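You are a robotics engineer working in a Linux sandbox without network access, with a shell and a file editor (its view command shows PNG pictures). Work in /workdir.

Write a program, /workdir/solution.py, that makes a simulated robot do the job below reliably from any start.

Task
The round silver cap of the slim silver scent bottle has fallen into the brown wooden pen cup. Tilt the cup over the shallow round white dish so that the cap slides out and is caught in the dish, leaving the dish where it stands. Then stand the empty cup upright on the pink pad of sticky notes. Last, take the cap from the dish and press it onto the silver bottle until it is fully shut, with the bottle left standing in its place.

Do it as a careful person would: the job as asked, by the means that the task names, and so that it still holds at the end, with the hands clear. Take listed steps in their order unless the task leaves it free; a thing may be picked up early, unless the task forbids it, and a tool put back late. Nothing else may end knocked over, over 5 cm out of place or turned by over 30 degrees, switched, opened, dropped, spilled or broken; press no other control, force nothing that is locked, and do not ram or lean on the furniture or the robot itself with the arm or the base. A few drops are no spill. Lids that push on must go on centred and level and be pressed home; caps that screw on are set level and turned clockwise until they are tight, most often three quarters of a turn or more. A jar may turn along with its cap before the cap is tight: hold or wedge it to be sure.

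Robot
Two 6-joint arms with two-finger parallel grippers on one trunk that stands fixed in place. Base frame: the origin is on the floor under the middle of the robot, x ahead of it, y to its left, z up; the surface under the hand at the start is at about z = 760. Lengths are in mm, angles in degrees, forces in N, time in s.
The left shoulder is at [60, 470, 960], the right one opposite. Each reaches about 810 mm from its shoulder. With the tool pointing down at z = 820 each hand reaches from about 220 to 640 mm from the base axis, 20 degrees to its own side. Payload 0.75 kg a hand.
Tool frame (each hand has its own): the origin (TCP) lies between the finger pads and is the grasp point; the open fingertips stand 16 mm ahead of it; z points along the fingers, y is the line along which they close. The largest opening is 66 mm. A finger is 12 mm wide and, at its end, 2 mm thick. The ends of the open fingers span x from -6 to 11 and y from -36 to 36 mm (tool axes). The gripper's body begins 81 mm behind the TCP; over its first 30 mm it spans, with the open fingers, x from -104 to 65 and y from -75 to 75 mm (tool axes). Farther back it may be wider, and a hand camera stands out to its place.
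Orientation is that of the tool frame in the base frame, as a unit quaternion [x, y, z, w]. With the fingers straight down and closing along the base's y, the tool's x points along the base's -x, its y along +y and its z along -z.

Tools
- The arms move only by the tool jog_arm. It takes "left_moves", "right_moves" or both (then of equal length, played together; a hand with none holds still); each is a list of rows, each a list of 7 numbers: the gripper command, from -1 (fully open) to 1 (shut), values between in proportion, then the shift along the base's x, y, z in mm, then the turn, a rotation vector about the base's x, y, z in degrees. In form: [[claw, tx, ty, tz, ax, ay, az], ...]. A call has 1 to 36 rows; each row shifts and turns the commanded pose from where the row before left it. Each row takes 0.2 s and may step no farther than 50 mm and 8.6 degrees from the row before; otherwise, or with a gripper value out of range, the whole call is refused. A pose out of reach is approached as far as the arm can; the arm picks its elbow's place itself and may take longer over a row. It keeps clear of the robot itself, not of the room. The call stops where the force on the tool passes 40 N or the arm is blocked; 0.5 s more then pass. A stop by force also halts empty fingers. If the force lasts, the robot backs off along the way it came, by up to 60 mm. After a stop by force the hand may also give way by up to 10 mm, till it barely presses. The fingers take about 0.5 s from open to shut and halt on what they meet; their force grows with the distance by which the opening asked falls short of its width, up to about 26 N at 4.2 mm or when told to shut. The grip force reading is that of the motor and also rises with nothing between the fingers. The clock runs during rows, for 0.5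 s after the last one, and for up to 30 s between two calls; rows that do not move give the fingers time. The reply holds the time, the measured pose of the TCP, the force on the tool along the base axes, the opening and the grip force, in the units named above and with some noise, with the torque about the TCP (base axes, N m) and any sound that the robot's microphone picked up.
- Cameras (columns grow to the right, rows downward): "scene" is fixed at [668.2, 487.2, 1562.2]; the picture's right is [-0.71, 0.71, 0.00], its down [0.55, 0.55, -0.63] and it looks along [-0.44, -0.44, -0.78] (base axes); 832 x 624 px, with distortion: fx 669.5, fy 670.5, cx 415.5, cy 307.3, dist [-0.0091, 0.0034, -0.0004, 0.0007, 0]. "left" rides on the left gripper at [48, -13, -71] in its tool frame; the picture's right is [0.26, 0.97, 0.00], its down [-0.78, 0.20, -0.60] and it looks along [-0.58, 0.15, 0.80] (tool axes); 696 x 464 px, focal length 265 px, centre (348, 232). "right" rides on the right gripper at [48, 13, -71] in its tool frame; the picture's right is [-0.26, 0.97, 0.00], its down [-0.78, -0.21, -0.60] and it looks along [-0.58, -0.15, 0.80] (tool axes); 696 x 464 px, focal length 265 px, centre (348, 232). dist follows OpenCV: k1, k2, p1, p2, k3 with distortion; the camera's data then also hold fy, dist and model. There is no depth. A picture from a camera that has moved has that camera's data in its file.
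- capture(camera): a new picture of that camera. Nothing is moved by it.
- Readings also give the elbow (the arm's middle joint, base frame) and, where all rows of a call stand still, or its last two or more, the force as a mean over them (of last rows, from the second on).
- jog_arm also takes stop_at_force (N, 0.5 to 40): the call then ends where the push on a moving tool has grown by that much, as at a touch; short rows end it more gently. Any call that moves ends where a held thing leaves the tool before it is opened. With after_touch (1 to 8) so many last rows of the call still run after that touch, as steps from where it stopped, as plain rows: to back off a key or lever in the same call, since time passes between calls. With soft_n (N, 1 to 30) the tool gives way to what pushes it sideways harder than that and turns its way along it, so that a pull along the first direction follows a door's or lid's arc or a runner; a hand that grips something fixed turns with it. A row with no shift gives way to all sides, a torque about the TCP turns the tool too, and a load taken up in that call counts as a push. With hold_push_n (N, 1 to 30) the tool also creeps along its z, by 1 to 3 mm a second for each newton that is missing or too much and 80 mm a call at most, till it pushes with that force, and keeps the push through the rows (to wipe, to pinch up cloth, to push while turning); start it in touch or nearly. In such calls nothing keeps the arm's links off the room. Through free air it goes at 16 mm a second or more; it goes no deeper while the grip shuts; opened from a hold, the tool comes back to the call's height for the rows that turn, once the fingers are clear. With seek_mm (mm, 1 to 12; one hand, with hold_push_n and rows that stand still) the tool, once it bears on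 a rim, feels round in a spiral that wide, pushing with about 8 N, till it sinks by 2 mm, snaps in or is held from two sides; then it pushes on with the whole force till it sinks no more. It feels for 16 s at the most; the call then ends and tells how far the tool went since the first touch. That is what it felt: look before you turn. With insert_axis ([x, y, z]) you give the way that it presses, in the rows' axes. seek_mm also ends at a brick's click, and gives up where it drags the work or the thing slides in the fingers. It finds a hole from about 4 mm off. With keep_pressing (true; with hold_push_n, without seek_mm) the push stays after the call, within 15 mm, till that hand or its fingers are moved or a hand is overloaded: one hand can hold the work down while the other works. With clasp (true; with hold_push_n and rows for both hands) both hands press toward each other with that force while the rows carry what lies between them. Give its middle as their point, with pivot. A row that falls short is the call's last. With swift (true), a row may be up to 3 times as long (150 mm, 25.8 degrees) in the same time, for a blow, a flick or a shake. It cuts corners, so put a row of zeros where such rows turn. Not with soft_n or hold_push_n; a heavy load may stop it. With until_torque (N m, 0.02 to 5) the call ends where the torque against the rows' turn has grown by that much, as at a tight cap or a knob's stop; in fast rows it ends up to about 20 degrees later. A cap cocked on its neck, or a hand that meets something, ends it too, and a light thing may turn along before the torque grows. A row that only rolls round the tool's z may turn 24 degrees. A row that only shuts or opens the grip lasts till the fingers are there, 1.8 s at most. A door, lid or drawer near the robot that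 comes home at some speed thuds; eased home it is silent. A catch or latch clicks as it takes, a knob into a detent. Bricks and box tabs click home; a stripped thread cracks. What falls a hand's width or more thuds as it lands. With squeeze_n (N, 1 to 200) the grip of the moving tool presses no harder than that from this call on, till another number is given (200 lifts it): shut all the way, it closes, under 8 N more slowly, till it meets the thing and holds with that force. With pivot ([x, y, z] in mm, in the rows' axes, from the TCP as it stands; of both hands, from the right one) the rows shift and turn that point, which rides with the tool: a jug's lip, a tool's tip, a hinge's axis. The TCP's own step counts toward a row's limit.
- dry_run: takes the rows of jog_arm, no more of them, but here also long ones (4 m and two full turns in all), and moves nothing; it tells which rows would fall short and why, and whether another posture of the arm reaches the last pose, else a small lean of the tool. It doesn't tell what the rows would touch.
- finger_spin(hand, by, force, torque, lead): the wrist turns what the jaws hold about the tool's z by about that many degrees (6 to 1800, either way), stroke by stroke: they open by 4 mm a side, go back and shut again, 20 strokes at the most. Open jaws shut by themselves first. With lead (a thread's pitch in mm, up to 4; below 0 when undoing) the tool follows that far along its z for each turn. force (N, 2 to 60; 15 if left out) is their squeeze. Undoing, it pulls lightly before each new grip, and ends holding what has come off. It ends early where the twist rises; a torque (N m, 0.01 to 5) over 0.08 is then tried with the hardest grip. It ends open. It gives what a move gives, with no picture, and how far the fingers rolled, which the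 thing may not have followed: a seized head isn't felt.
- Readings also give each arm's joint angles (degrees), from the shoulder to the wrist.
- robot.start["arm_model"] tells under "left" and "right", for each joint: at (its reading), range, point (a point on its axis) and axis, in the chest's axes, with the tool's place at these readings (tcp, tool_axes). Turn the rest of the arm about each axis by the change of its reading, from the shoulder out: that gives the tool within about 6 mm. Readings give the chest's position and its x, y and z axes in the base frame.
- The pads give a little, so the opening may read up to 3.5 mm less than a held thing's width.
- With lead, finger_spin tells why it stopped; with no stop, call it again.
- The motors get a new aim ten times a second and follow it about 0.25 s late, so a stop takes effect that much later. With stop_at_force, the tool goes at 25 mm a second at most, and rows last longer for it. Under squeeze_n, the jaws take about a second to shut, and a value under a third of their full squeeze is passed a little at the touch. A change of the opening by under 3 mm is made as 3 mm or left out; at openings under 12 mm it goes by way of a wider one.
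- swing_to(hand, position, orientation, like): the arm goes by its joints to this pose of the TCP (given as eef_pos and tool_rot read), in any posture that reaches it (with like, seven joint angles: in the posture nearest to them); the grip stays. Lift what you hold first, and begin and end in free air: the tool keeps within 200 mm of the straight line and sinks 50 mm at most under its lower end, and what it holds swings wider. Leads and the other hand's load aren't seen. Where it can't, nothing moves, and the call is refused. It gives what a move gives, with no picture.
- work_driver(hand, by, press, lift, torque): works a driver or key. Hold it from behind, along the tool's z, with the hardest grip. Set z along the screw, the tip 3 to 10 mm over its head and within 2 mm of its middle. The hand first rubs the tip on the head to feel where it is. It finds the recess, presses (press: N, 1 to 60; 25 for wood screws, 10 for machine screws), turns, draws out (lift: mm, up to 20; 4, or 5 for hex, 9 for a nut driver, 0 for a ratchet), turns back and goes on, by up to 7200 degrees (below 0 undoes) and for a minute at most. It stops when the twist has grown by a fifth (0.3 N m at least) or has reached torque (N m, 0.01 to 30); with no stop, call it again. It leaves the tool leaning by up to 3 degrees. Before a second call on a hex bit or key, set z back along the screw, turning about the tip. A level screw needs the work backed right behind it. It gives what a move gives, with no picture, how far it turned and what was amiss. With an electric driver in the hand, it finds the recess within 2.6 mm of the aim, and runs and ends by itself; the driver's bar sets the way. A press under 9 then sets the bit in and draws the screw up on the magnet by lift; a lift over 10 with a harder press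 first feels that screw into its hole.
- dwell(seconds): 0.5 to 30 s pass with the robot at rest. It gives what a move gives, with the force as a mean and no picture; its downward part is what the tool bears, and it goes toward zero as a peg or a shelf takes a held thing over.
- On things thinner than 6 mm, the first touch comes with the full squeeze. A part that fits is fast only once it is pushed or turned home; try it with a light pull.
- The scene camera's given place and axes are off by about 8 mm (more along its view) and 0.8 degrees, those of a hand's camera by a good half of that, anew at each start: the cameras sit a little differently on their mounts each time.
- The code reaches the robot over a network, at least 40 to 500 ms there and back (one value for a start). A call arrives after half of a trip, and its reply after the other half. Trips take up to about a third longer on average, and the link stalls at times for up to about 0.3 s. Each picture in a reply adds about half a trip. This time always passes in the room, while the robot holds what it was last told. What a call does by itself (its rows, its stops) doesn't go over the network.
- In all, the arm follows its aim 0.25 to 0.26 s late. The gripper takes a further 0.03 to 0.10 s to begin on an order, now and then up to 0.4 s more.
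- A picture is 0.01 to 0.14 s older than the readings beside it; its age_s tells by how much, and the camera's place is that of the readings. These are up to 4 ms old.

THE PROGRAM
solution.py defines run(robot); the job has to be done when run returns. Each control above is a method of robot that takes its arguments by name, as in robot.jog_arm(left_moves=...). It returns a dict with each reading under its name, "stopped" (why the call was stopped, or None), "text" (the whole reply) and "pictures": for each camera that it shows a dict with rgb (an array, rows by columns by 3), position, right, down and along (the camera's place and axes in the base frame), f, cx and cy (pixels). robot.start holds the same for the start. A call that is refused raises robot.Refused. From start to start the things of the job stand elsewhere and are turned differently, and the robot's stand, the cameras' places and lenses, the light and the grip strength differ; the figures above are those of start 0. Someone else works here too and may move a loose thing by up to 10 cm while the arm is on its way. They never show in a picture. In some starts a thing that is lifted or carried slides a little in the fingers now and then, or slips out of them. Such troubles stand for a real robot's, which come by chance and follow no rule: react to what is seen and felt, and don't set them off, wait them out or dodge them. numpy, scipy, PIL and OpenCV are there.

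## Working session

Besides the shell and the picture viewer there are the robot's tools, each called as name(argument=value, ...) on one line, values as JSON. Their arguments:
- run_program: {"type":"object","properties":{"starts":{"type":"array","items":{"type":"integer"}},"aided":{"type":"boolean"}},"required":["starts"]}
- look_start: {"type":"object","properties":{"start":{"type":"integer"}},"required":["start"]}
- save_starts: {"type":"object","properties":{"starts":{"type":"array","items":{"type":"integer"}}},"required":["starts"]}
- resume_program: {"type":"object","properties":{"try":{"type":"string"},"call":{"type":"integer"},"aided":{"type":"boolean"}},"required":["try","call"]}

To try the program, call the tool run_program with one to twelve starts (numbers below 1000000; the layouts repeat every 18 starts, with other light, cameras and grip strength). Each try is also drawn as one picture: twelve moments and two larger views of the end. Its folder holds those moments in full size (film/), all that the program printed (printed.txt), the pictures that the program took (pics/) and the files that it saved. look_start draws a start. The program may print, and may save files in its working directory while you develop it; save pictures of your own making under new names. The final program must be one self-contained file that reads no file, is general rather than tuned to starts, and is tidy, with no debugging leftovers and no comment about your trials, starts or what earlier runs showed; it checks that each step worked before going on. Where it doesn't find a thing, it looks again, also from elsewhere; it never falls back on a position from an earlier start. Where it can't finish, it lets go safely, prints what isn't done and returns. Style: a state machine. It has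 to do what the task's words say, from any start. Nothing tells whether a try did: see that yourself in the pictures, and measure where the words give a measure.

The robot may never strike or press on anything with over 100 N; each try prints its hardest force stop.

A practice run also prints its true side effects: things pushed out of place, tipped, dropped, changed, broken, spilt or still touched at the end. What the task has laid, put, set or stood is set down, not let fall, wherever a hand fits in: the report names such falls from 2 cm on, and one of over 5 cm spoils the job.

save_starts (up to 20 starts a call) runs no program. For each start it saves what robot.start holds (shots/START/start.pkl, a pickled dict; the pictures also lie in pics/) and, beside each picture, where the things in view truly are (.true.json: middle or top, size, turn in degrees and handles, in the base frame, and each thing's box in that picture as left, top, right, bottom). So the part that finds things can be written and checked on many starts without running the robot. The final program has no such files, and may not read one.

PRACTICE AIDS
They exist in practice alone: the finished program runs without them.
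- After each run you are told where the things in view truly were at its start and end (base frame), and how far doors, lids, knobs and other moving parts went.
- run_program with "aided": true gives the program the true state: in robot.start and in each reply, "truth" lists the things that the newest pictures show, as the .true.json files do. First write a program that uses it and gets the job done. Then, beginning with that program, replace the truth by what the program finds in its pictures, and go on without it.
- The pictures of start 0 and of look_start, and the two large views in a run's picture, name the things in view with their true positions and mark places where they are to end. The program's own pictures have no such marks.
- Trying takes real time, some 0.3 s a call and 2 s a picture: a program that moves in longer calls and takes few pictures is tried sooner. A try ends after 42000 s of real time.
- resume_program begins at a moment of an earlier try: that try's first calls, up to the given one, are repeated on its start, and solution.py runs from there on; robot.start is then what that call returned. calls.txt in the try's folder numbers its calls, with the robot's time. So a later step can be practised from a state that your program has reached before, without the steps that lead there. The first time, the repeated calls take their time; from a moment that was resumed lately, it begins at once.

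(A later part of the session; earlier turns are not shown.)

```bash
cd /workdir; cat > dev/xlib.py <<'E'
import math, json, pickle
import numpy as np
import cv2
from scipy.spatial.transform import Rotation as Rot

UP = np.array([0., 0., 1.])
def rz(a): return Rot.from_euler('z', a, degrees=True).as_matrix()
def ry(a): return Rot.from_euler('y', a, degrees=True).as_matrix()
def rx(a): return Rot.from_euler('x', a, degrees=True).as_matrix()
def rv(v): return Rot.from_rotvec(v, degrees=True).as_matrix()
def vr(R): return Rot.from_matrix(R).as_rotvec(degrees=True)
def wrap(a): return (a + 180) % 360 - 180
def aim(az, pitch, roll=0): return rz(az) @ ry(90 + pitch) @ rz(roll)
L1, L2, L3, OFF = 305.94, 300., 200., 11.31
LO = np.array([-175, -104, 2, -175, -105, -175.]); HI = np.array([175, 70, 178, 175, 126, 175.])
def fk(q, s):
    sh = np.array([60, -470 * s, 960.])
    A = rz(s * q[0]); F = A @ ry(q[1] + q[2])
    e = sh + A @ ry(q[1] + OFF) @ UP * L1
    w = e + F[:, 2] * L2
    R = F @ rz(s * q[3]) @ ry(q[4]) @ rz(s * q[5])
    return w + R[:, 2] * L3, R
def ik(p, R, s):
    d = p - R[:, 2] * L3 - np.array([60, -470 * s, 960.])
    r = math.hypot(d[0], d[1]); D = np.linalg.norm(d)
    c = (D * D - L1 * L1 - L2 * L2) / (2 * L1 * L2)
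    if abs(c) > 1: return []
    b = math.acos(c)
    a1 = math.degrees(math.atan2(r, d[2]) - math.atan2(L2 * math.sin(b), L1 + L2 * math.cos(b)))
    q0 = math.degrees(math.atan2(d[1], d[0])); q1 = a1 - OFF; q2 = math.degrees(b) + OFF
    W = (rz(q0) @ ry(q1 + q2)).T @ R
    q4 = math.degrees(math.acos(np.clip(W[2, 2], -1, 1)))
    q3 = math.degrees(math.atan2(W[1, 2], W[0, 2])); q5 = math.degrees(math.atan2(W[2, 1], -W[2, 0]))
    return [np.array([s * q0, q1, q2, s * q3, q4, s * q5]), np.array([s * q0, q1, q2, s * wrap(q3 + 180), -q4, s * wrap(q5 + 180)])]

class X:
    def __init__(self, robot):
        self.robot = robot; self.r = dict(robot.start); self.n = 0; self.log = []
        self.cmd = {h: self.pose(h) for h in ('left', 'right')}
        self.claw = {'left': -1, 'right': -1}
        self.truth = {}
        self.note(robot.start)
    def note(self, r):
        for t in r.get('truth') or []: self.truth[t['name']] = t
        if 'left_eef_pos' in r: self.r = r
    def pose(self, h): return np.array(self.r[h + '_eef_pos'], float), Rot.from_quat(self.r[h + '_tool_rot']).as_matrix()
    def q(self, h): return np.delete(np.array(self.r[h + '_joint angles']), 2)
    def rows(self, h, p, R, claw, v=30, w=6):
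        p0, R0 = self.cmd[h]; d = p - p0; a = vr(R @ R0.T)
        n = max(1, int(math.ceil(max(np.linalg.norm(d) / v, np.linalg.norm(a) / w))))
        self.cmd[h] = (np.array(p, float), R)
        return [[claw, *(d / n), *(a / n)] for _ in range(n)]
    def jog(self, h, rows, **kw):
        for i in range(0, len(rows), 36):
            r = self.robot.jog_arm(**{h + '_moves': [[float(x) for x in row] for row in rows[i:i + 36]]}, **kw); self.note(r)
            if r['stopped']: print('STOP', r['stopped']); break
        return r
    def move(self, h, p=None, R=None, claw=None, v=30, w=6, wait=1, tag='', **kw):
        if claw is not None: self.claw[h] = claw
        p = self.cmd[h][0] if p is None else np.array(p, float); R = self.cmd[h][1] if R is None else R
        r = self.jog(h, self.rows(h, p, R, self.claw[h], v, w) + [[self.claw[h]] + [0] * 6] * wait, **kw)
        self.rep(h, tag); return r
    def swing(self, h, p, R, like=None, tag=''):
        kw = {} if like is None else {'like': [float(x) for x in np.insert(like, 2, 0)]}
        r = self.robot.swing_to(hand=h, position=[float(x) for x in p], orientation=[float(x) for x in Rot.from_matrix(R).as_quat()], **kw); self.note(r)
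        self.cmd[h] = (np.array(p, float), R); self.rep(h, tag); return r
    def rep(self, h, tag):
        pm, Rm = self.pose(h); p, R = self.cmd[h]
        print(tag, h, 't', self.r['time'], 'p', pm.round(1), 'err', (pm - p).round(1), vr(Rm @ R.T).round(1), 'q', self.q(h), 'F', self.r[h + '_force'], 'w', self.r[h + '_gripper_width'], self.r[h + '_grip_force'], {k: v for k, v in self.r.items() if 'sound' in k or 'hear' in k})
    def snap(self, *cams, tag=''):
        out = []
        for c in cams:
            r = self.robot.capture(camera=c); self.note(r)
            p = r['pictures'][c]
            self.log.append(dict(tag=tag, cam=c, pic=p, truth=r.get('truth'), read={k: v for k, v in self.r.items() if k not in ('pictures', 'truth', 'text')}))
            out.append(p)
        pickle.dump(self.log, open('log.pkl', 'wb'))
        return out
    def tell(self, *names):
        for n in names:
            for k, t in self.truth.items():
                if n in k: print('    ', k, t['centre'], t.get('yaw'), t.get('tilt'), t.get('foot_top_z'), t.get('size'))
E
cat > dev/e1.py <<'E'
def run(robot):
    x = X(robot); h = 'left'
    cup = x.truth['wooden pen cup']; c = np.array(cup['centre']); c[2] = 760
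    dish = np.array(x.truth['trinket dish']['centre']); pad = np.array(x.truth['sticky notes']['centre'])
    az0 = math.degrees(math.atan2(c[1] - 470, c[0] - 60))
    az = az0 + (cup['yaw'] - az0 + 30) % 60 - 30
    x.snap('scene', tag='s')
    x.move(h, c + [0, 0, 220], aim(az, 90), tag='above'); x.snap(h, tag='above')
    x.move(h, c + [20, 0, 150], aim(az, 90), tag='above2'); x.snap(h, tag='above2')
    R = aim(az, 60); x.move(h, c + [0, 0, 45] - 130 * R[:, 2], R, tag='p60'); x.snap(h, tag='p60')
    R = aim(az, 45); x.move(h, c + [0, 0, 45] - 130 * R[:, 2], R, tag='p45'); x.snap(h, tag='p45')
    R = aim(az, 35); x.move(h, c + [0, 0, 45] - 130 * R[:, 2], R, tag='p35'); x.snap(h, 'scene', tag='p35')
    x.move(h, c + [0, 0, 45] - 80 * R[:, 2], R, tag='p35b'); x.snap(h, 'scene', tag='p35b')
    x.move(h, c + [0, 0, 45] - 55 * R[:, 2], R, tag='p35c'); x.snap(h, tag='p35c')
    h = 'right'; b = np.array(x.truth['silver scent bottle']['centre']); b[2] = 878
    az = math.degrees(math.atan2(b[1] + 470, b[0] - 60))
    for pitch, back in [(90, 80), (90, 25), (60, 30), (45, 30), (30, 30), (10, 30)]:
        R = aim(az, pitch); x.move(h, b - back * R[:, 2] + [0, 0, 10], R, tag=f'b{pitch}'); x.snap(h, tag=f'b{pitch}_{back}')
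    x.snap('scene')
E
cat dev/xlib.py dev/e1.py > solution.py
cat > dev/mont.py <<'E'
import sys,pickle,cv2,numpy as np,glob
def load(run):
    d=glob.glob(f'/workdir/runs/{int(run):03d}_*')[0]
    return pickle.load(open(d+'/log.pkl','rb'))
def grid(ims,cols,w=660):
    out=[]
    for im in ims:
        s=min(w/im.shape[1],w*2/3/im.shape[0]); t=cv2.resize(im,None,fx=s,fy=s,interpolation=cv2.INTER_AREA if s<1 else cv2.INTER_CUBIC)
        c=np.zeros((int(w*2/3)+1,w+1,3),np.uint8); c[:t.shape[0],:t.shape[1]]=t; out.append(c)
    while len(out)%cols: out.append(np.zeros_like(out[0]))
    return np.vstack([np.hstack(out[i:i+cols]) for i in range(0,len(out),cols)])
if __name__=='__main__':
    L=load(sys.argv[1]); idx=eval(sys.argv[2]) if len(sys.argv)>2 else range(len(L))
    ims=[]
    for i in idx:
        im=np.ascontiguousarray(L[i]['pic']['rgb'][:,:,::-1]); cv2.putText(im,f"{i} {L[i]['tag']}",(5,20),0,0.7,(0,255,0),2); ims.append(im)
    cols=int(sys.argv[3]) if len(sys.argv)>3 else 3
    cv2.imwrite('/workdir/tmp/m.png',grid(ims,cols,min(696,1980//cols)))
E
```

```text
(no output)
```

run_program(starts=[0], aided=true)

```text
start 0: the program ran to its end; ended at 25 s after 30 calls; force stops 0; side effects: none; picture: runs/003_start0/film.png
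truly, at the start (base frame, mm): wooden pen cup middle [451.0, 201.0, 812.0], turned -167.0 degrees; trinket dish middle [405.0, 81.0, 772.0], turned 174.0 degrees; sticky notes middle [421.0, 358.0, 765.0], turned 78.0 degrees; silver scent bottle middle [357.0, -24.0, 819.0], turned -131.0 degrees; silver bottle cap middle [451.0, 201.0, 787.0], turned -167.0 degrees; mug middle [595.0, -280.0, 807.0], turned -80.0 degrees; mug middle [665.0, -180.0, 807.0], turned -125.0 degrees; creased handkerchief middle [668.0, 147.0, 777.0], its own corners [[526.0, 285.0, 778.0], [528.0, 26.0, 780.0], [793.0, 20.0, 777.0], [791.0, 279.0, 781.0]], 100% lying open; teaspoon middle [490.0, -320.0, 767.0], turned -78.0 degrees; table ironing board middle [665.0, 150.0, 768.0], turned -90.0 degrees
truly, at the end (base frame, mm): wooden pen cup middle [451.0, 201.0, 812.0], turned -167.0 degrees; trinket dish middle [405.0, 81.0, 772.0], turned 174.0 degrees; sticky notes middle [421.0, 358.0, 765.0], turned 78.0 degrees; silver scent bottle middle [357.0, -24.0, 819.0], turned -131.0 degrees; silver bottle cap middle [451.0, 201.0, 787.0], turned -167.0 degrees; mobile phone middle [525.0, 475.0, 765.0], turned 76.0 degrees; table ironing board middle [665.0, 150.0, 768.0], turned -90.0 degrees; creased handkerchief middle [668.0, 147.0, 777.0], its own corners [[526.0, 285.0, 778.0], [528.0, 26.0, 780.0], [793.0, 20.0, 777.0], [791.0, 279.0, 781.0]], 100% lying open; mug middle [595.0, -280.0, 807.0], turned -80.0 degrees; teaspoon middle [490.0, -320.0, 767.0], turned -78.0 degrees; mug middle [665.0, -180.0, 807.0], turned -125.0 degrees; dial middle [765.0, -150.0, 808.0], turned to 0.0 degrees (shut 0.0, open 355.0); kitchen timer middle [765.0, -150.0, 777.0], turned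 -90.0 degrees
truly, parts that move: dial turns from 0 (shut) to 355 (open) degrees: 0 at the start, 0 to 0 on the way, 0 at the end
above left t 2.9 p [447.3 203.1 979.2] err [-3.7  2.1 -0.8] [-0.3  0.8  0.3] q [ 34.3  23.3  73.    0.6  84.2 -12.5] F [-15.0, 9.8, -3.2] w 66.1 0.0 {}
above2 left t 4.6 p [469.6 201.5 913.2] err [-1.4  0.5  3.2] [-0.7  0.1  0.2] q [ 33.   29.4  75.9   0.6  74.4 -13.9] F [1.7, -2.0, 5.9] w 66.1 0.1 {}
p60 left t 6.7 p [403.4 249.9 908.7] err [-3.3  1.4 -8.9] [ 0.6  1.8 -0.6] q [ 27.7   2.5 122.6  20.6  29.8 -35.3] F [12.5, -7.5, -2.3] w 66.1 0.1 {}
p45 left t 8.4 p [385.6 269.3 890.9] err [-2.7  1.1 -6. ] [-0.   1.4 -0.5] q [  22.4   -0.7  139.7   90.1   17.9 -108. ] F [13.1, -5.3, -5.0] w 66.1 0.0 {}
p35 left t 9.9 p [377.6 279.7 883.7] err [-0.8  0.8  4.1] [-0.5 -0.3 -0.7] q [  18.2    2.   148.5  130.5   32.3 -153. ] F [2.1, -2.3, 7.6] w 66.1 0.0 {}
p35b left t 11.7 p [402.  253.3 850.6] err [-4.3  4.4 -0.3] [-0.1  0.6 -0.2] q [  22.5   13.1  142.2  141.1   33.4 -160.6] F [-8.6, 5.5, 7.7] w 66.1 0.1 {}
p35c left t 13.2 p [416.4 238.4 836.4] err [-3.9  4.5 -0.1] [-0.1  0.6 -0.2] q [  24.2   18.1  138.2  144.4   33.8 -162.7] F [-7.5, 4.7, 7.5] w 66.1 0.1 {}
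b90 right t 16.3 p [356.1 -24.8 955.4] err [ -0.9  -0.8 -12.6] [-0.9  2.  -0.2] q [56.  41.  47.5  1.1 93.5 -0.1] F [17.9, 28.3, 5.4] w 66.1 0.1 {}
b90 right t 17.8 p [355.1 -26.  907.4] err [-1.9 -2.  -5.6] [-0.5  1.7 -0.4] q [56.  40.6 57.4  1.1 83.3 -0.2] F [12.7, 19.2, 2.7] w 66.1 0.1 {}
b60 right t 19.9 p [346.8 -39.1 906.2] err [-1.9 -2.6 -7.8] [-0.9  2.   0.8] q [55.7 19.9 97.8  2.8 34.3 -3. ] F [10.8, 15.9, -2.0] w 66.1 0.1 {}
b45 right t 21.6 p [342.8 -43.7 903.1] err [-2.4 -2.  -6.1] [-0.9  1.8  0.7] q [ 55.8  15.7 112.2  10.7   9.1 -10.9] F [8.9, 14.6, -3.0] w 66.1 0.1 {}
b30 right t 23.0 p [342.7 -44.6 901.7] err [ 0.1  1.  -1.3] [-10.6   7.5   1.1] q [ 55.8  15.4 115.3  33.2   2.7 -34. ] F [9.7, 11.9, -4.3] w 66.1 0.0 {}
b10 right t 24.1 p [342.7 -44.6 901.7] err [2.1 4.  8.5] [-27.1  18.6   1. ] q [ 55.8  15.4 115.3  33.8   2.7 -34.3] F [9.5, 12.1, -4.9] w 66.1 0.0 {}
```

```bash
cd /workdir; python3 dev/mont.py 3 "[1,2,3,4,5,7,9,8,10,11,12,13]"; cat runs/003_start0/calls.txt | tail -5
```

```text
26 23.0 s jog_arm
27 23.1 s capture
28 24.1 s jog_arm
29 24.2 s capture
30 24.5 s capture
```

View /workdir/tmp/m.png

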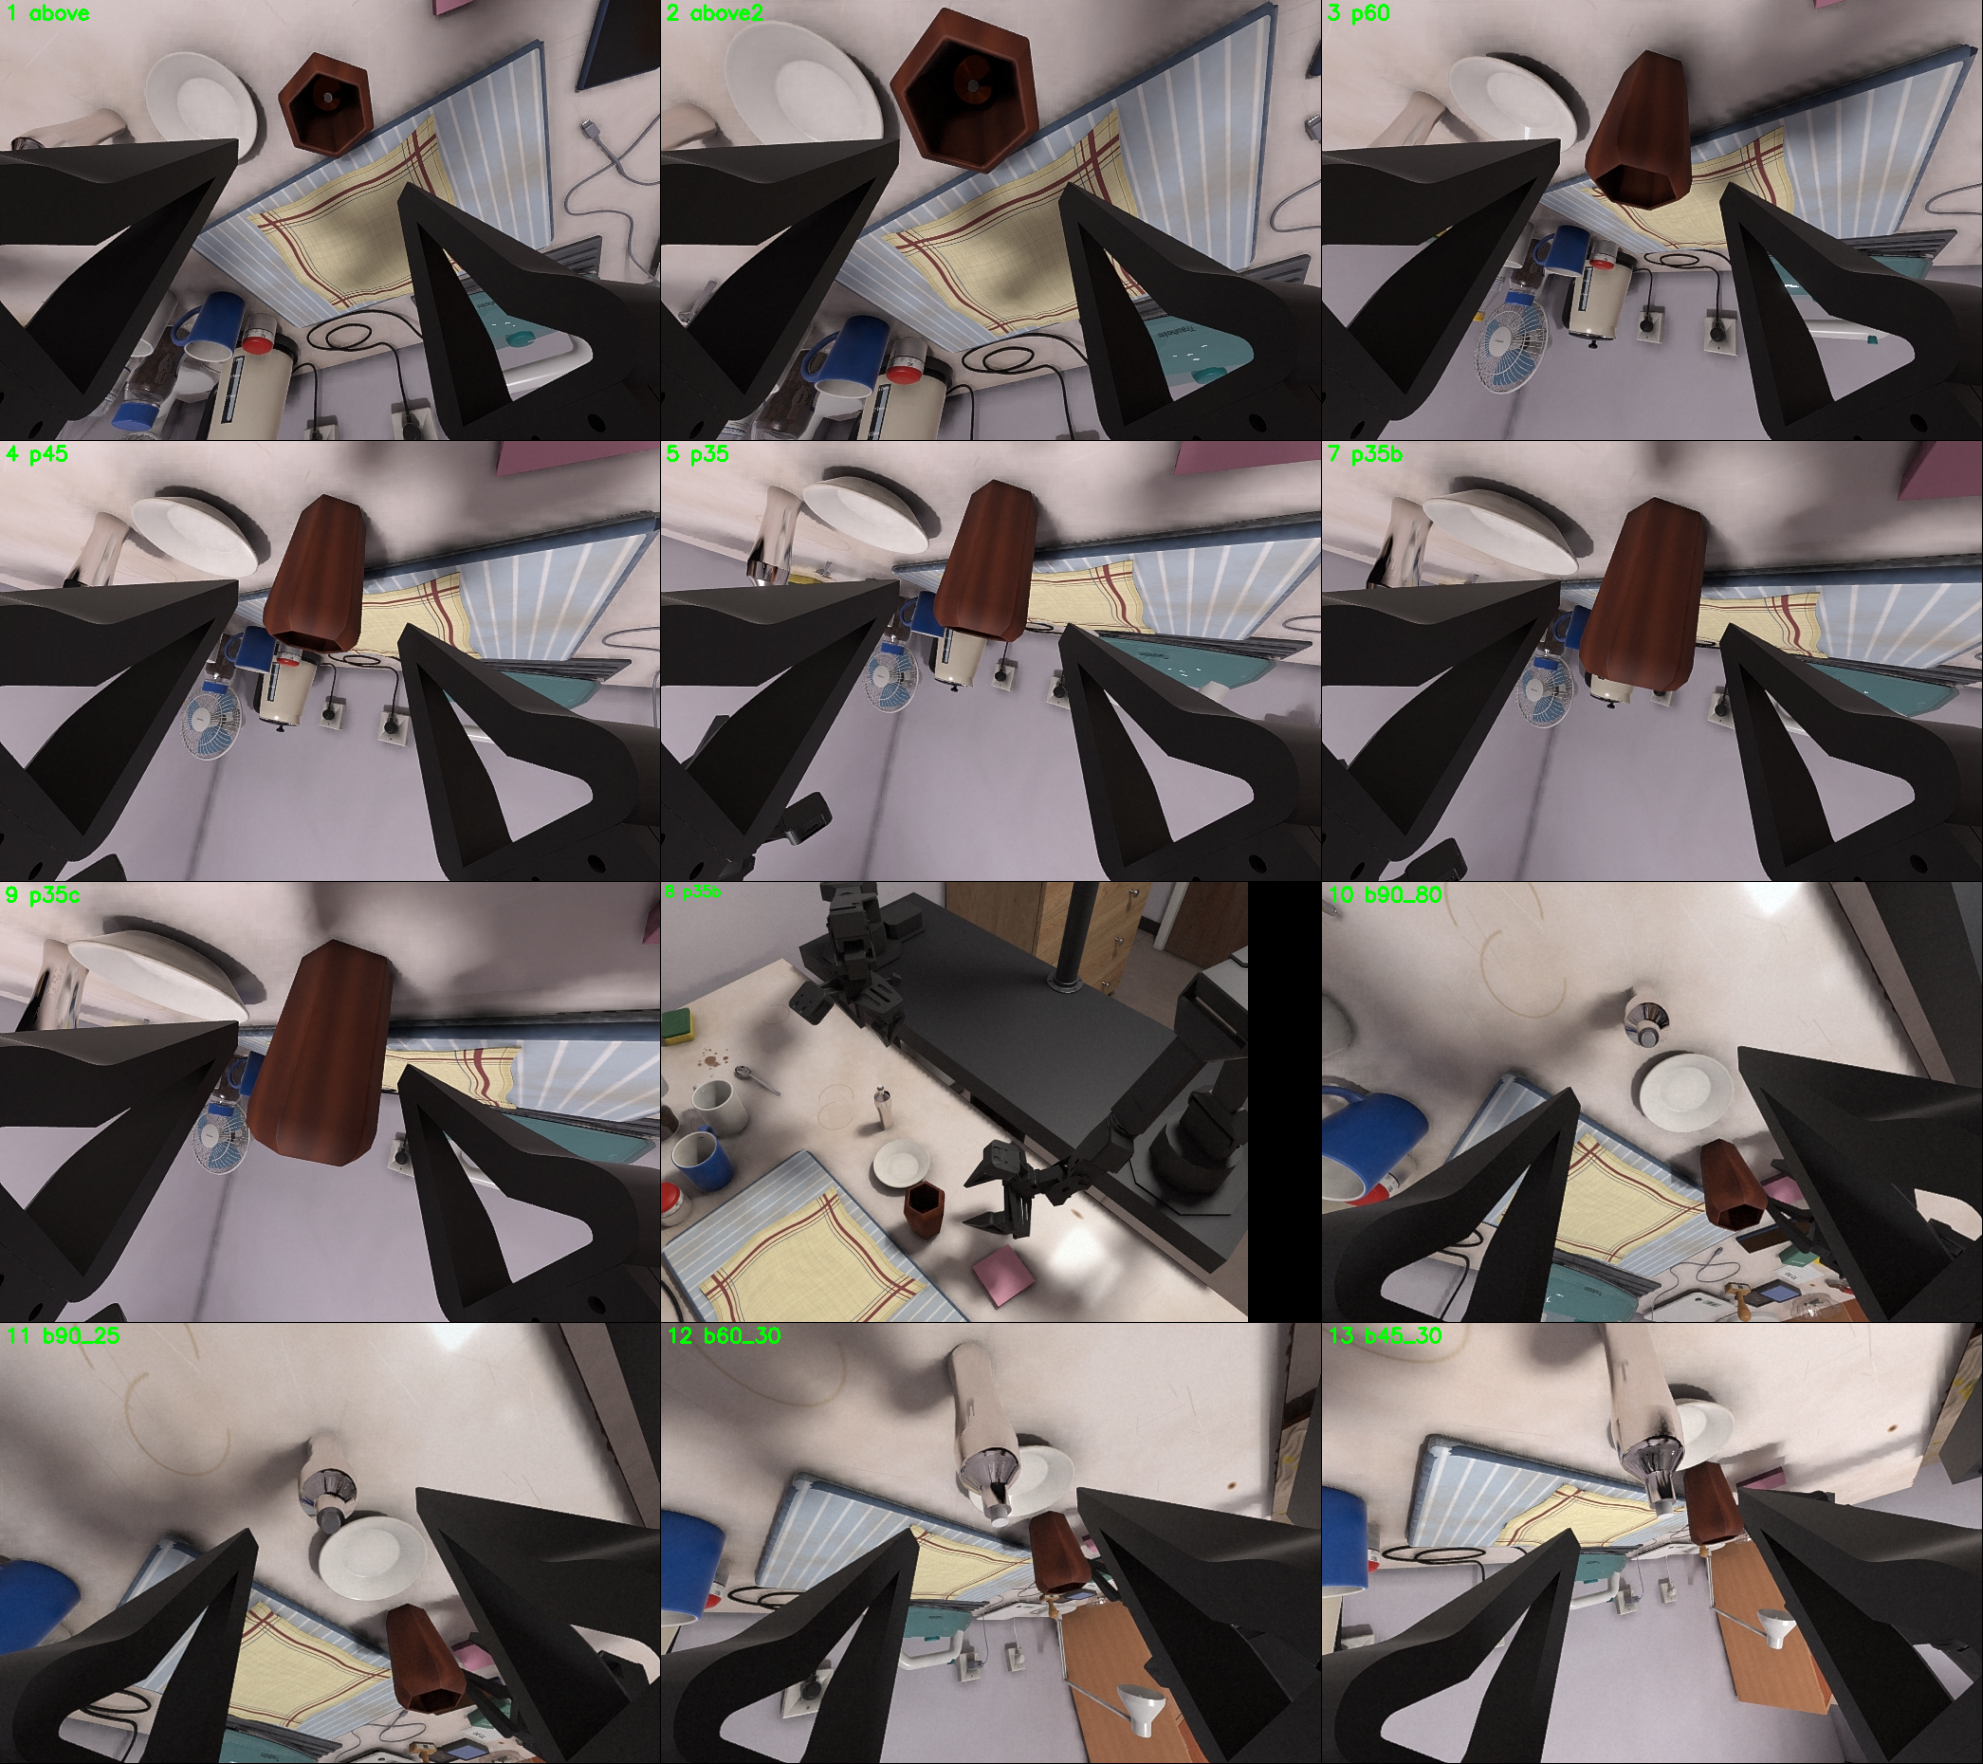

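```bash
cd /workdir; cat > dev/e2.py <<'E'
def run(robot):
    x = X(robot); h = 'left'; s = -1
    cup = x.truth['wooden pen cup']; c = np.array(cup['centre']); c[2] = 760
    dish = np.array(x.truth['trinket dish']['centre']); pad = np.array(x.truth['sticky notes']['centre'])
    az0 = math.degrees(math.atan2(c[1] - 470, c[0] - 60))
    az = az0 + (cup['yaw'] - az0 + 30) % 60 - 30
    x.move('right', x.cmd['right'][0] + [0, -200, 50])
    TH = 30; HG = 48
    R = aim(az, TH); p = c + [0, 0, HG]
    pre = p - 90 * R[:, 2] + [0, 0, 90]
    x.swing(h, pre, R, ik(pre, R, s)[1], 'swing')
    x.move(h, p - 80 * R[:, 2], tag='pre'); x.snap(h, tag='pre')
    x.move(h, p - 25 * R[:, 2], v=15, tag='near'); x.snap(h, tag='near')
    x.move(h, p + 3 * R[:, 2], v=10, tag='at'); x.snap(h, tag='at'); x.tell('cup')
    x.move(h, claw=1, wait=2, tag='shut'); x.snap(h, 'scene', tag='shut'); x.tell('cup')
    x.move(h, p + [0, 0, 80], v=15, tag='lift'); x.snap(h, 'scene', tag='lift'); x.tell('cup', 'cap')
    # cup frame -> tool
    azp = math.degrees(math.atan2(dish[1] - 470, dish[0] - 60))
    side = 1
    def pose(tau):
        Rg = aim(azp, TH)
        ax = rz(azp) @ np.array([side, 0, 0.]); d = np.cross(ax, UP)
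        twist = side * -min(tau, 120) / 120 * 25
        T = rv(ax * tau); u = T @ UP
        lipdir = T @ d
        lip = np.array([dish[0], dish[1], 0]) - 15 * d + UP * np.interp(tau, [0, 45, 75, 95, 140], [925, 880, 830, 805, 797])
        return lip - 30 * lipdir - u * (105 - HG), T @ rz(twist) @ Rg
    for tau in [0, 20, 40, 60, 80, 90, 95, 100, 105, 110, 115, 120, 125, 130, 135]:
        p, R = pose(tau)
        print(tau, 'pitch', round(-math.degrees(math.asin(R[2, 2]))), [q.round() for q in ik(p, R, s)])
        x.move(h, p, R, v=15, w=4, tag=f'tau{tau}')
        if tau >= 90: 
            x.snap('scene', tag=f'tau{tau}'); x.tell('cup', 'cap')
            if x.truth['silver bottle cap']['centre'][2] < 785: break
    x.snap(h, tag='poured')
    for t in [90, 60, 30, 0]:
        p, R = pose(t); x.move(h, p + [0, 0, 20], R, v=20, w=6, tag=f'back{t}')
    x.snap('scene', h, tag='back'); x.tell('cup', 'cap')
    R = aim(az + 25, TH); p = pad + [0, 0, 5 + HG]
    x.move(h, p + [0, 0, 60], R, tag='overpad'); x.snap('scene', h, tag='overpad'); x.tell('cup')
    x.move(h, p + [0, 0, 10], R, v=10, tag='low'); x.snap('scene', h, tag='low'); x.tell('cup')
    x.move(h, p + [0, 0, -10], R, v=3, tag='touch', stop_at_force=6); x.snap('scene', h, tag='touch'); x.tell('cup')
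    x.move(h, claw=-1, wait=2, tag='open'); x.snap('scene', h, tag='open'); x.tell('cup')
    x.move(h, x.cmd[h][0] - 70 * R[:, 2], v=15, tag='out')
    x.move(h, x.cmd[h][0] + [0, 0, 130], tag='up'); x.snap('scene', tag='end'); x.tell('cup', 'cap')
E
cat dev/xlib.py dev/e2.py > solution.py
```

```text
(no output)
```

run_program(starts=[0], aided=true)

```text
start 0: the program ran to its end; ended at 67 s after 61 calls; force stops 0; side effects: none; picture: runs/004_start0/film.png
truly, at the start (base frame, mm): wooden pen cup middle [451.0, 201.0, 812.0], turned -167.0 degrees; trinket dish middle [405.0, 81.0, 772.0], turned 174.0 degrees; sticky notes middle [421.0, 358.0, 765.0], turned 78.0 degrees; silver scent bottle middle [357.0, -24.0, 819.0], turned -131.0 degrees; silver bottle cap middle [451.0, 201.0, 787.0], turned -167.0 degrees; mug middle [595.0, -280.0, 807.0], turned -80.0 degrees; mug middle [665.0, -180.0, 807.0], turned -125.0 degrees; creased handkerchief middle [668.0, 147.0, 777.0], its own corners [[526.0, 285.0, 778.0], [528.0, 26.0, 780.0], [793.0, 20.0, 777.0], [791.0, 279.0, 781.0]], 100% lying open; teaspoon middle [490.0, -320.0, 767.0], turned -78.0 degrees; table ironing board middle [665.0, 150.0, 768.0], turned -90.0 degrees
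truly, at the end (base frame, mm): wooden pen cup middle [486.0, 160.0, 812.0], turned -164.0 degrees; trinket dish middle [405.0, 81.0, 772.0], turned 174.0 degrees; sticky notes middle [421.0, 358.0, 765.0], turned 78.0 degrees; silver scent bottle middle [357.0, -24.0, 819.0], turned -131.0 degrees; mobile phone middle [525.0, 475.0, 765.0], turned 76.0 degrees; silver bottle cap middle [476.0, 160.0, 787.0], turned 176.0 degrees; power bank middle [515.0, 575.0, 771.0], turned 108.0 degrees; grey lead plug middle [641.0, 438.0, 763.0], turned 113.0 degrees; teaspoon middle [490.0, -320.0, 767.0], turned -78.0 degrees; mug middle [595.0, -280.0, 807.0], turned -80.0 degrees; lid middle [705.0, -350.0, 913.0], turned 35.0 degrees; lid middle [670.0, -460.0, 970.0], turned -90.0 degrees; mug middle [665.0, -180.0, 807.0], turned -125.0 degrees; creased handkerchief middle [668.0, 147.0, 777.0], its own corners [[526.0, 285.0, 778.0], [528.0, 26.0, 780.0], [793.0, 20.0, 777.0], [791.0, 279.0, 781.0]], 100% lying open; table ironing board middle [665.0, 150.0, 768.0], turned -90.0 degrees; coffee jar middle [705.0, -350.0, 841.0], turned 35.0 degrees
truly, parts that move: dial turns from 0 (shut) to 355 (open) degrees: 0 at the start, 0 to 0 on the way, 0 at the end
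[-1.6  0.2  0.2] q [  62.1   46.9  111.1   52.3  -82.  -155.6] F [-9.1, 14.1, 21.3] w 0.0 19.8 {}
     wooden pen cup [486.0, 159.0, 812.0] -164.0 0 [760.0, 865.0] [77.0, 67.0, 105.0]
     silver bottle cap [477.0, 160.0, 787.0] 177.0 0 [768.0, 806.0] [25.0, 25.0, 38.0]
back90 left t 44.7 p [455.2 131.4 839.1] err [ -3.7   2.6 -22.1] [ 2.   1.3 -0.2] q [  53.1   35.4  118.3   45.8  -52.  -120.8] F [5.1, -9.6, -12.4] w 0.0 19.5 {}
back60 left t 46.8 p [460.1 134.2 850.5] err [ -4.3   0.5 -22. ] [ 1.8  1.4 -0.1] q [ 47.   28.4 120.2  33.4 -35.4 -87.9] F [6.8, -10.7, -10.8] w 0.0 19.6 {}
back30 left t 48.9 p [452.9 128.3 858.4] err [ -4.1   1.2 -22.2] [ 1.6  1.7 -0.1] q [ 42.8  24.6 120.6  11.3 -24.4 -42.4] F [7.0, -9.9, -11.1] w 0.0 19.4 {}
back0 left t 50.9 p [433.4 112.2 864.5] err [ -5.3   1.3 -23.5] [ 1.9  1.8 -0.2] q [ 41.4  22.9 120.6 -16.8 -21.5  11.8] F [4.6, -5.6, -10.4] w 0.0 19.2 {}
     wooden pen cup [486.0, 160.0, 812.0] -164.0 0 [760.0, 865.0] [77.0, 67.0, 105.0]
     silver bottle cap [476.0, 160.0, 787.0] 176.0 0 [768.0, 806.0] [25.0, 25.0, 38.0]
overpad left t 54.1 p [418.4 357.  866.9] err [ -2.6  -1.  -11.1] [ 0.5  1.6 -0.2] q [ 13.6   6.9 151.2 -12.3 -36.8   5.5] F [10.0, -3.2, -9.7] w 0.0 18.8 {}
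     wooden pen cup [486.0, 160.0, 812.0] -164.0 0 [760.0, 865.0] [77.0, 67.0, 105.0]
low left t 56.5 p [416.7 357.8 825.7] err [-4.3 -0.2 -2.3] [ 0.2  0.6 -0. ] q [ 13.6  19.3 151.6  -9.5 -50.4   1.7] F [-2.5, 0.2, 9.3] w 0.0 19.0 {}
     wooden pen cup [486.0, 160.0, 812.0] -164.0 0 [760.0, 865.0] [77.0, 67.0, 105.0]
touch left t 59.3 p [415.2 358.6 803.7] err [-5.8  0.6 -4.3] [ 0.1  0.8 -0.1] q [ 13.5  25.3 150.9  -9.  -55.4   0.8] F [-6.2, 0.6, 10.4] w 0.0 19.4 {}
     wooden pen cup [486.0, 160.0, 812.0] -164.0 0 [760.0, 865.0] [77.0, 67.0, 105.0]
open left t 62.3 p [415.7 358.9 804.4] err [-5.3  0.9 -3.6] [0.1 0.6 0.3] q [ 13.5  25.3 150.9  -8.6 -55.6   0.8] F [-0.4, 2.1, 2.1] w 66.1 0.1 {}
     wooden pen cup [486.0, 160.0, 812.0] -164.0 0 [760.0, 865.0] [77.0, 67.0, 105.0]
out left t 64.7 p [362.  379.7 834.3] err [-2.8 -1.  -8.7] [0.3 0.9 0.3] q [ 10.5  13.9 163.1 -11.8 -56.    0.8] F [5.9, -2.9, -19.0] w 66.1 0.1 {}
up left t 66.5 p [359.5 379.9 961.1] err [ -5.3  -0.8 -11.9] [ 0.4  1.8 -0.2] q [ 10.1 -28.5 156.7 -61.3 -12.   54.6] F [3.1, 2.4, -3.5] w 66.1 0.1 {}
     wooden pen cup [486.0, 160.0, 812.0] -164.0 0 [760.0, 865.0] [77.0, 67.0, 105.0]
     silver bottle cap [476.0, 160.0, 787.0] 176.0 0 [768.0, 806.0] [25.0, 25.0, 38.0]
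```

```bash
cd /workdir; head -16 runs/004_start0/printed.txt; python3 dev/mont.py 4 "[0,1,2,3,4,6]"
```

```text
 right t 2.2 p [ 356.8 -219.7 1077. ] err [3.4 2.4 0.1] [-0.   0.7 -0.1] q [40.   6.8 78.3  0.2 96.4 40. ] F [13.5, 13.6, 7.2] w 66.1 0.0 {}
swing left t 5.7 p [397.7 258.  943.4] err [-0.1 -0.   0.4] [0.3 0.1 0.2] q [ 21.6  -5.2 142.3 -58.1 -25.6  41.9] F [0.7, -2.2, 7.5] w 66.1 0.1 {}
pre left t 7.5 p [402.9 253.5 845.4] err [-0.8  1.8 -2.6] [0.4 0.5 0.3] q [ 22.1  16.7 143.8 -32.3 -42.   12.1] F [-1.8, 2.5, 8.1] w 66.1 0.0 {}
near left t 9.5 p [433.2 220.6 817.1] err [-3.   3.8 -3.4] [0.3 0.8 0.4] q [ 25.9  26.2 134.6 -27.4 -41.7  10.5] F [-8.7, 6.0, 7.3] w 66.1 0.1 {}
at left t 11.2 p [449.2 202.9 802.6] err [-3.6  3.8 -3.9] [0.3 0.8 0.4] q [ 27.6  30.8 129.3 -25.6 -40.8  10.2] F [-8.7, 6.4, 7.5] w 66.1 0.1 {}
     wooden pen cup [460.0, 182.0, 812.0] 168.0 0 [760.0, 865.0] [77.0, 67.0, 105.0]
shut left t 13.0 p [448.8 202.1 800.9] err [-4.   3.  -5.6] [0.5 0.7 0.1] q [ 27.6  31.1 129.2 -25.8 -40.8  10.1] F [-9.0, 4.3, 7.9] w 0.0 19.1 {}
     wooden pen cup [471.0, 158.0, 812.0] -170.0 0 [760.0, 865.0] [77.0, 67.0, 105.0]
lift left t 15.6 p [448.2 201.5 870.8] err [ -2.8   0.5 -17.2] [ 1.2  1.6 -0.2] q [ 27.7  17.4 129.9 -36.7 -28.8  22.7] F [8.6, -4.9, -10.5] w 0.0 18.8 {}
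     wooden pen cup [473.0, 155.0, 812.0] -171.0 0 [760.0, 865.0] [77.0, 67.0, 105.0]
     silver bottle cap [464.0, 157.0, 787.0] 170.0 0 [768.0, 806.0] [25.0, 25.0, 38.0]
0 pitch 30 [array([  41.,   23.,  121.,  165.,   25., -170.]), array([ 41.,  23., 121., -15., -25.,  10.])]
tau0 left t 18.4 p [435.3 114.2 861.5] err [-3.4  3.3 -6.5] [0.5 0.7 0.4] q [ 41.1  23.8 121.4 -14.4 -24.8   9.8] F [-8.9, 10.1, 5.1] w 0.0 19.9 {}
20 pitch 29 [array([  42.,   25.,  121., -179.,   26.,  156.]), array([ 42.,  25., 121.,   1., -26., -24.])]
tau20 left t 20.4 p [448.4 125.1 856.3] err [-3.5  2.5 -5.4] [ 0.5  0.9 -0. ] q [ 41.8  25.  121.3   1.2 -25.8 -23.7] F [-8.0, 8.4, 7.6] w 0.0 19.1 {}
40 pitch 28 [array([  44.,   26.,  121., -162.,   30.,  123.]), array([ 44.,  26., 121.,  18., -30., -57.])]
```

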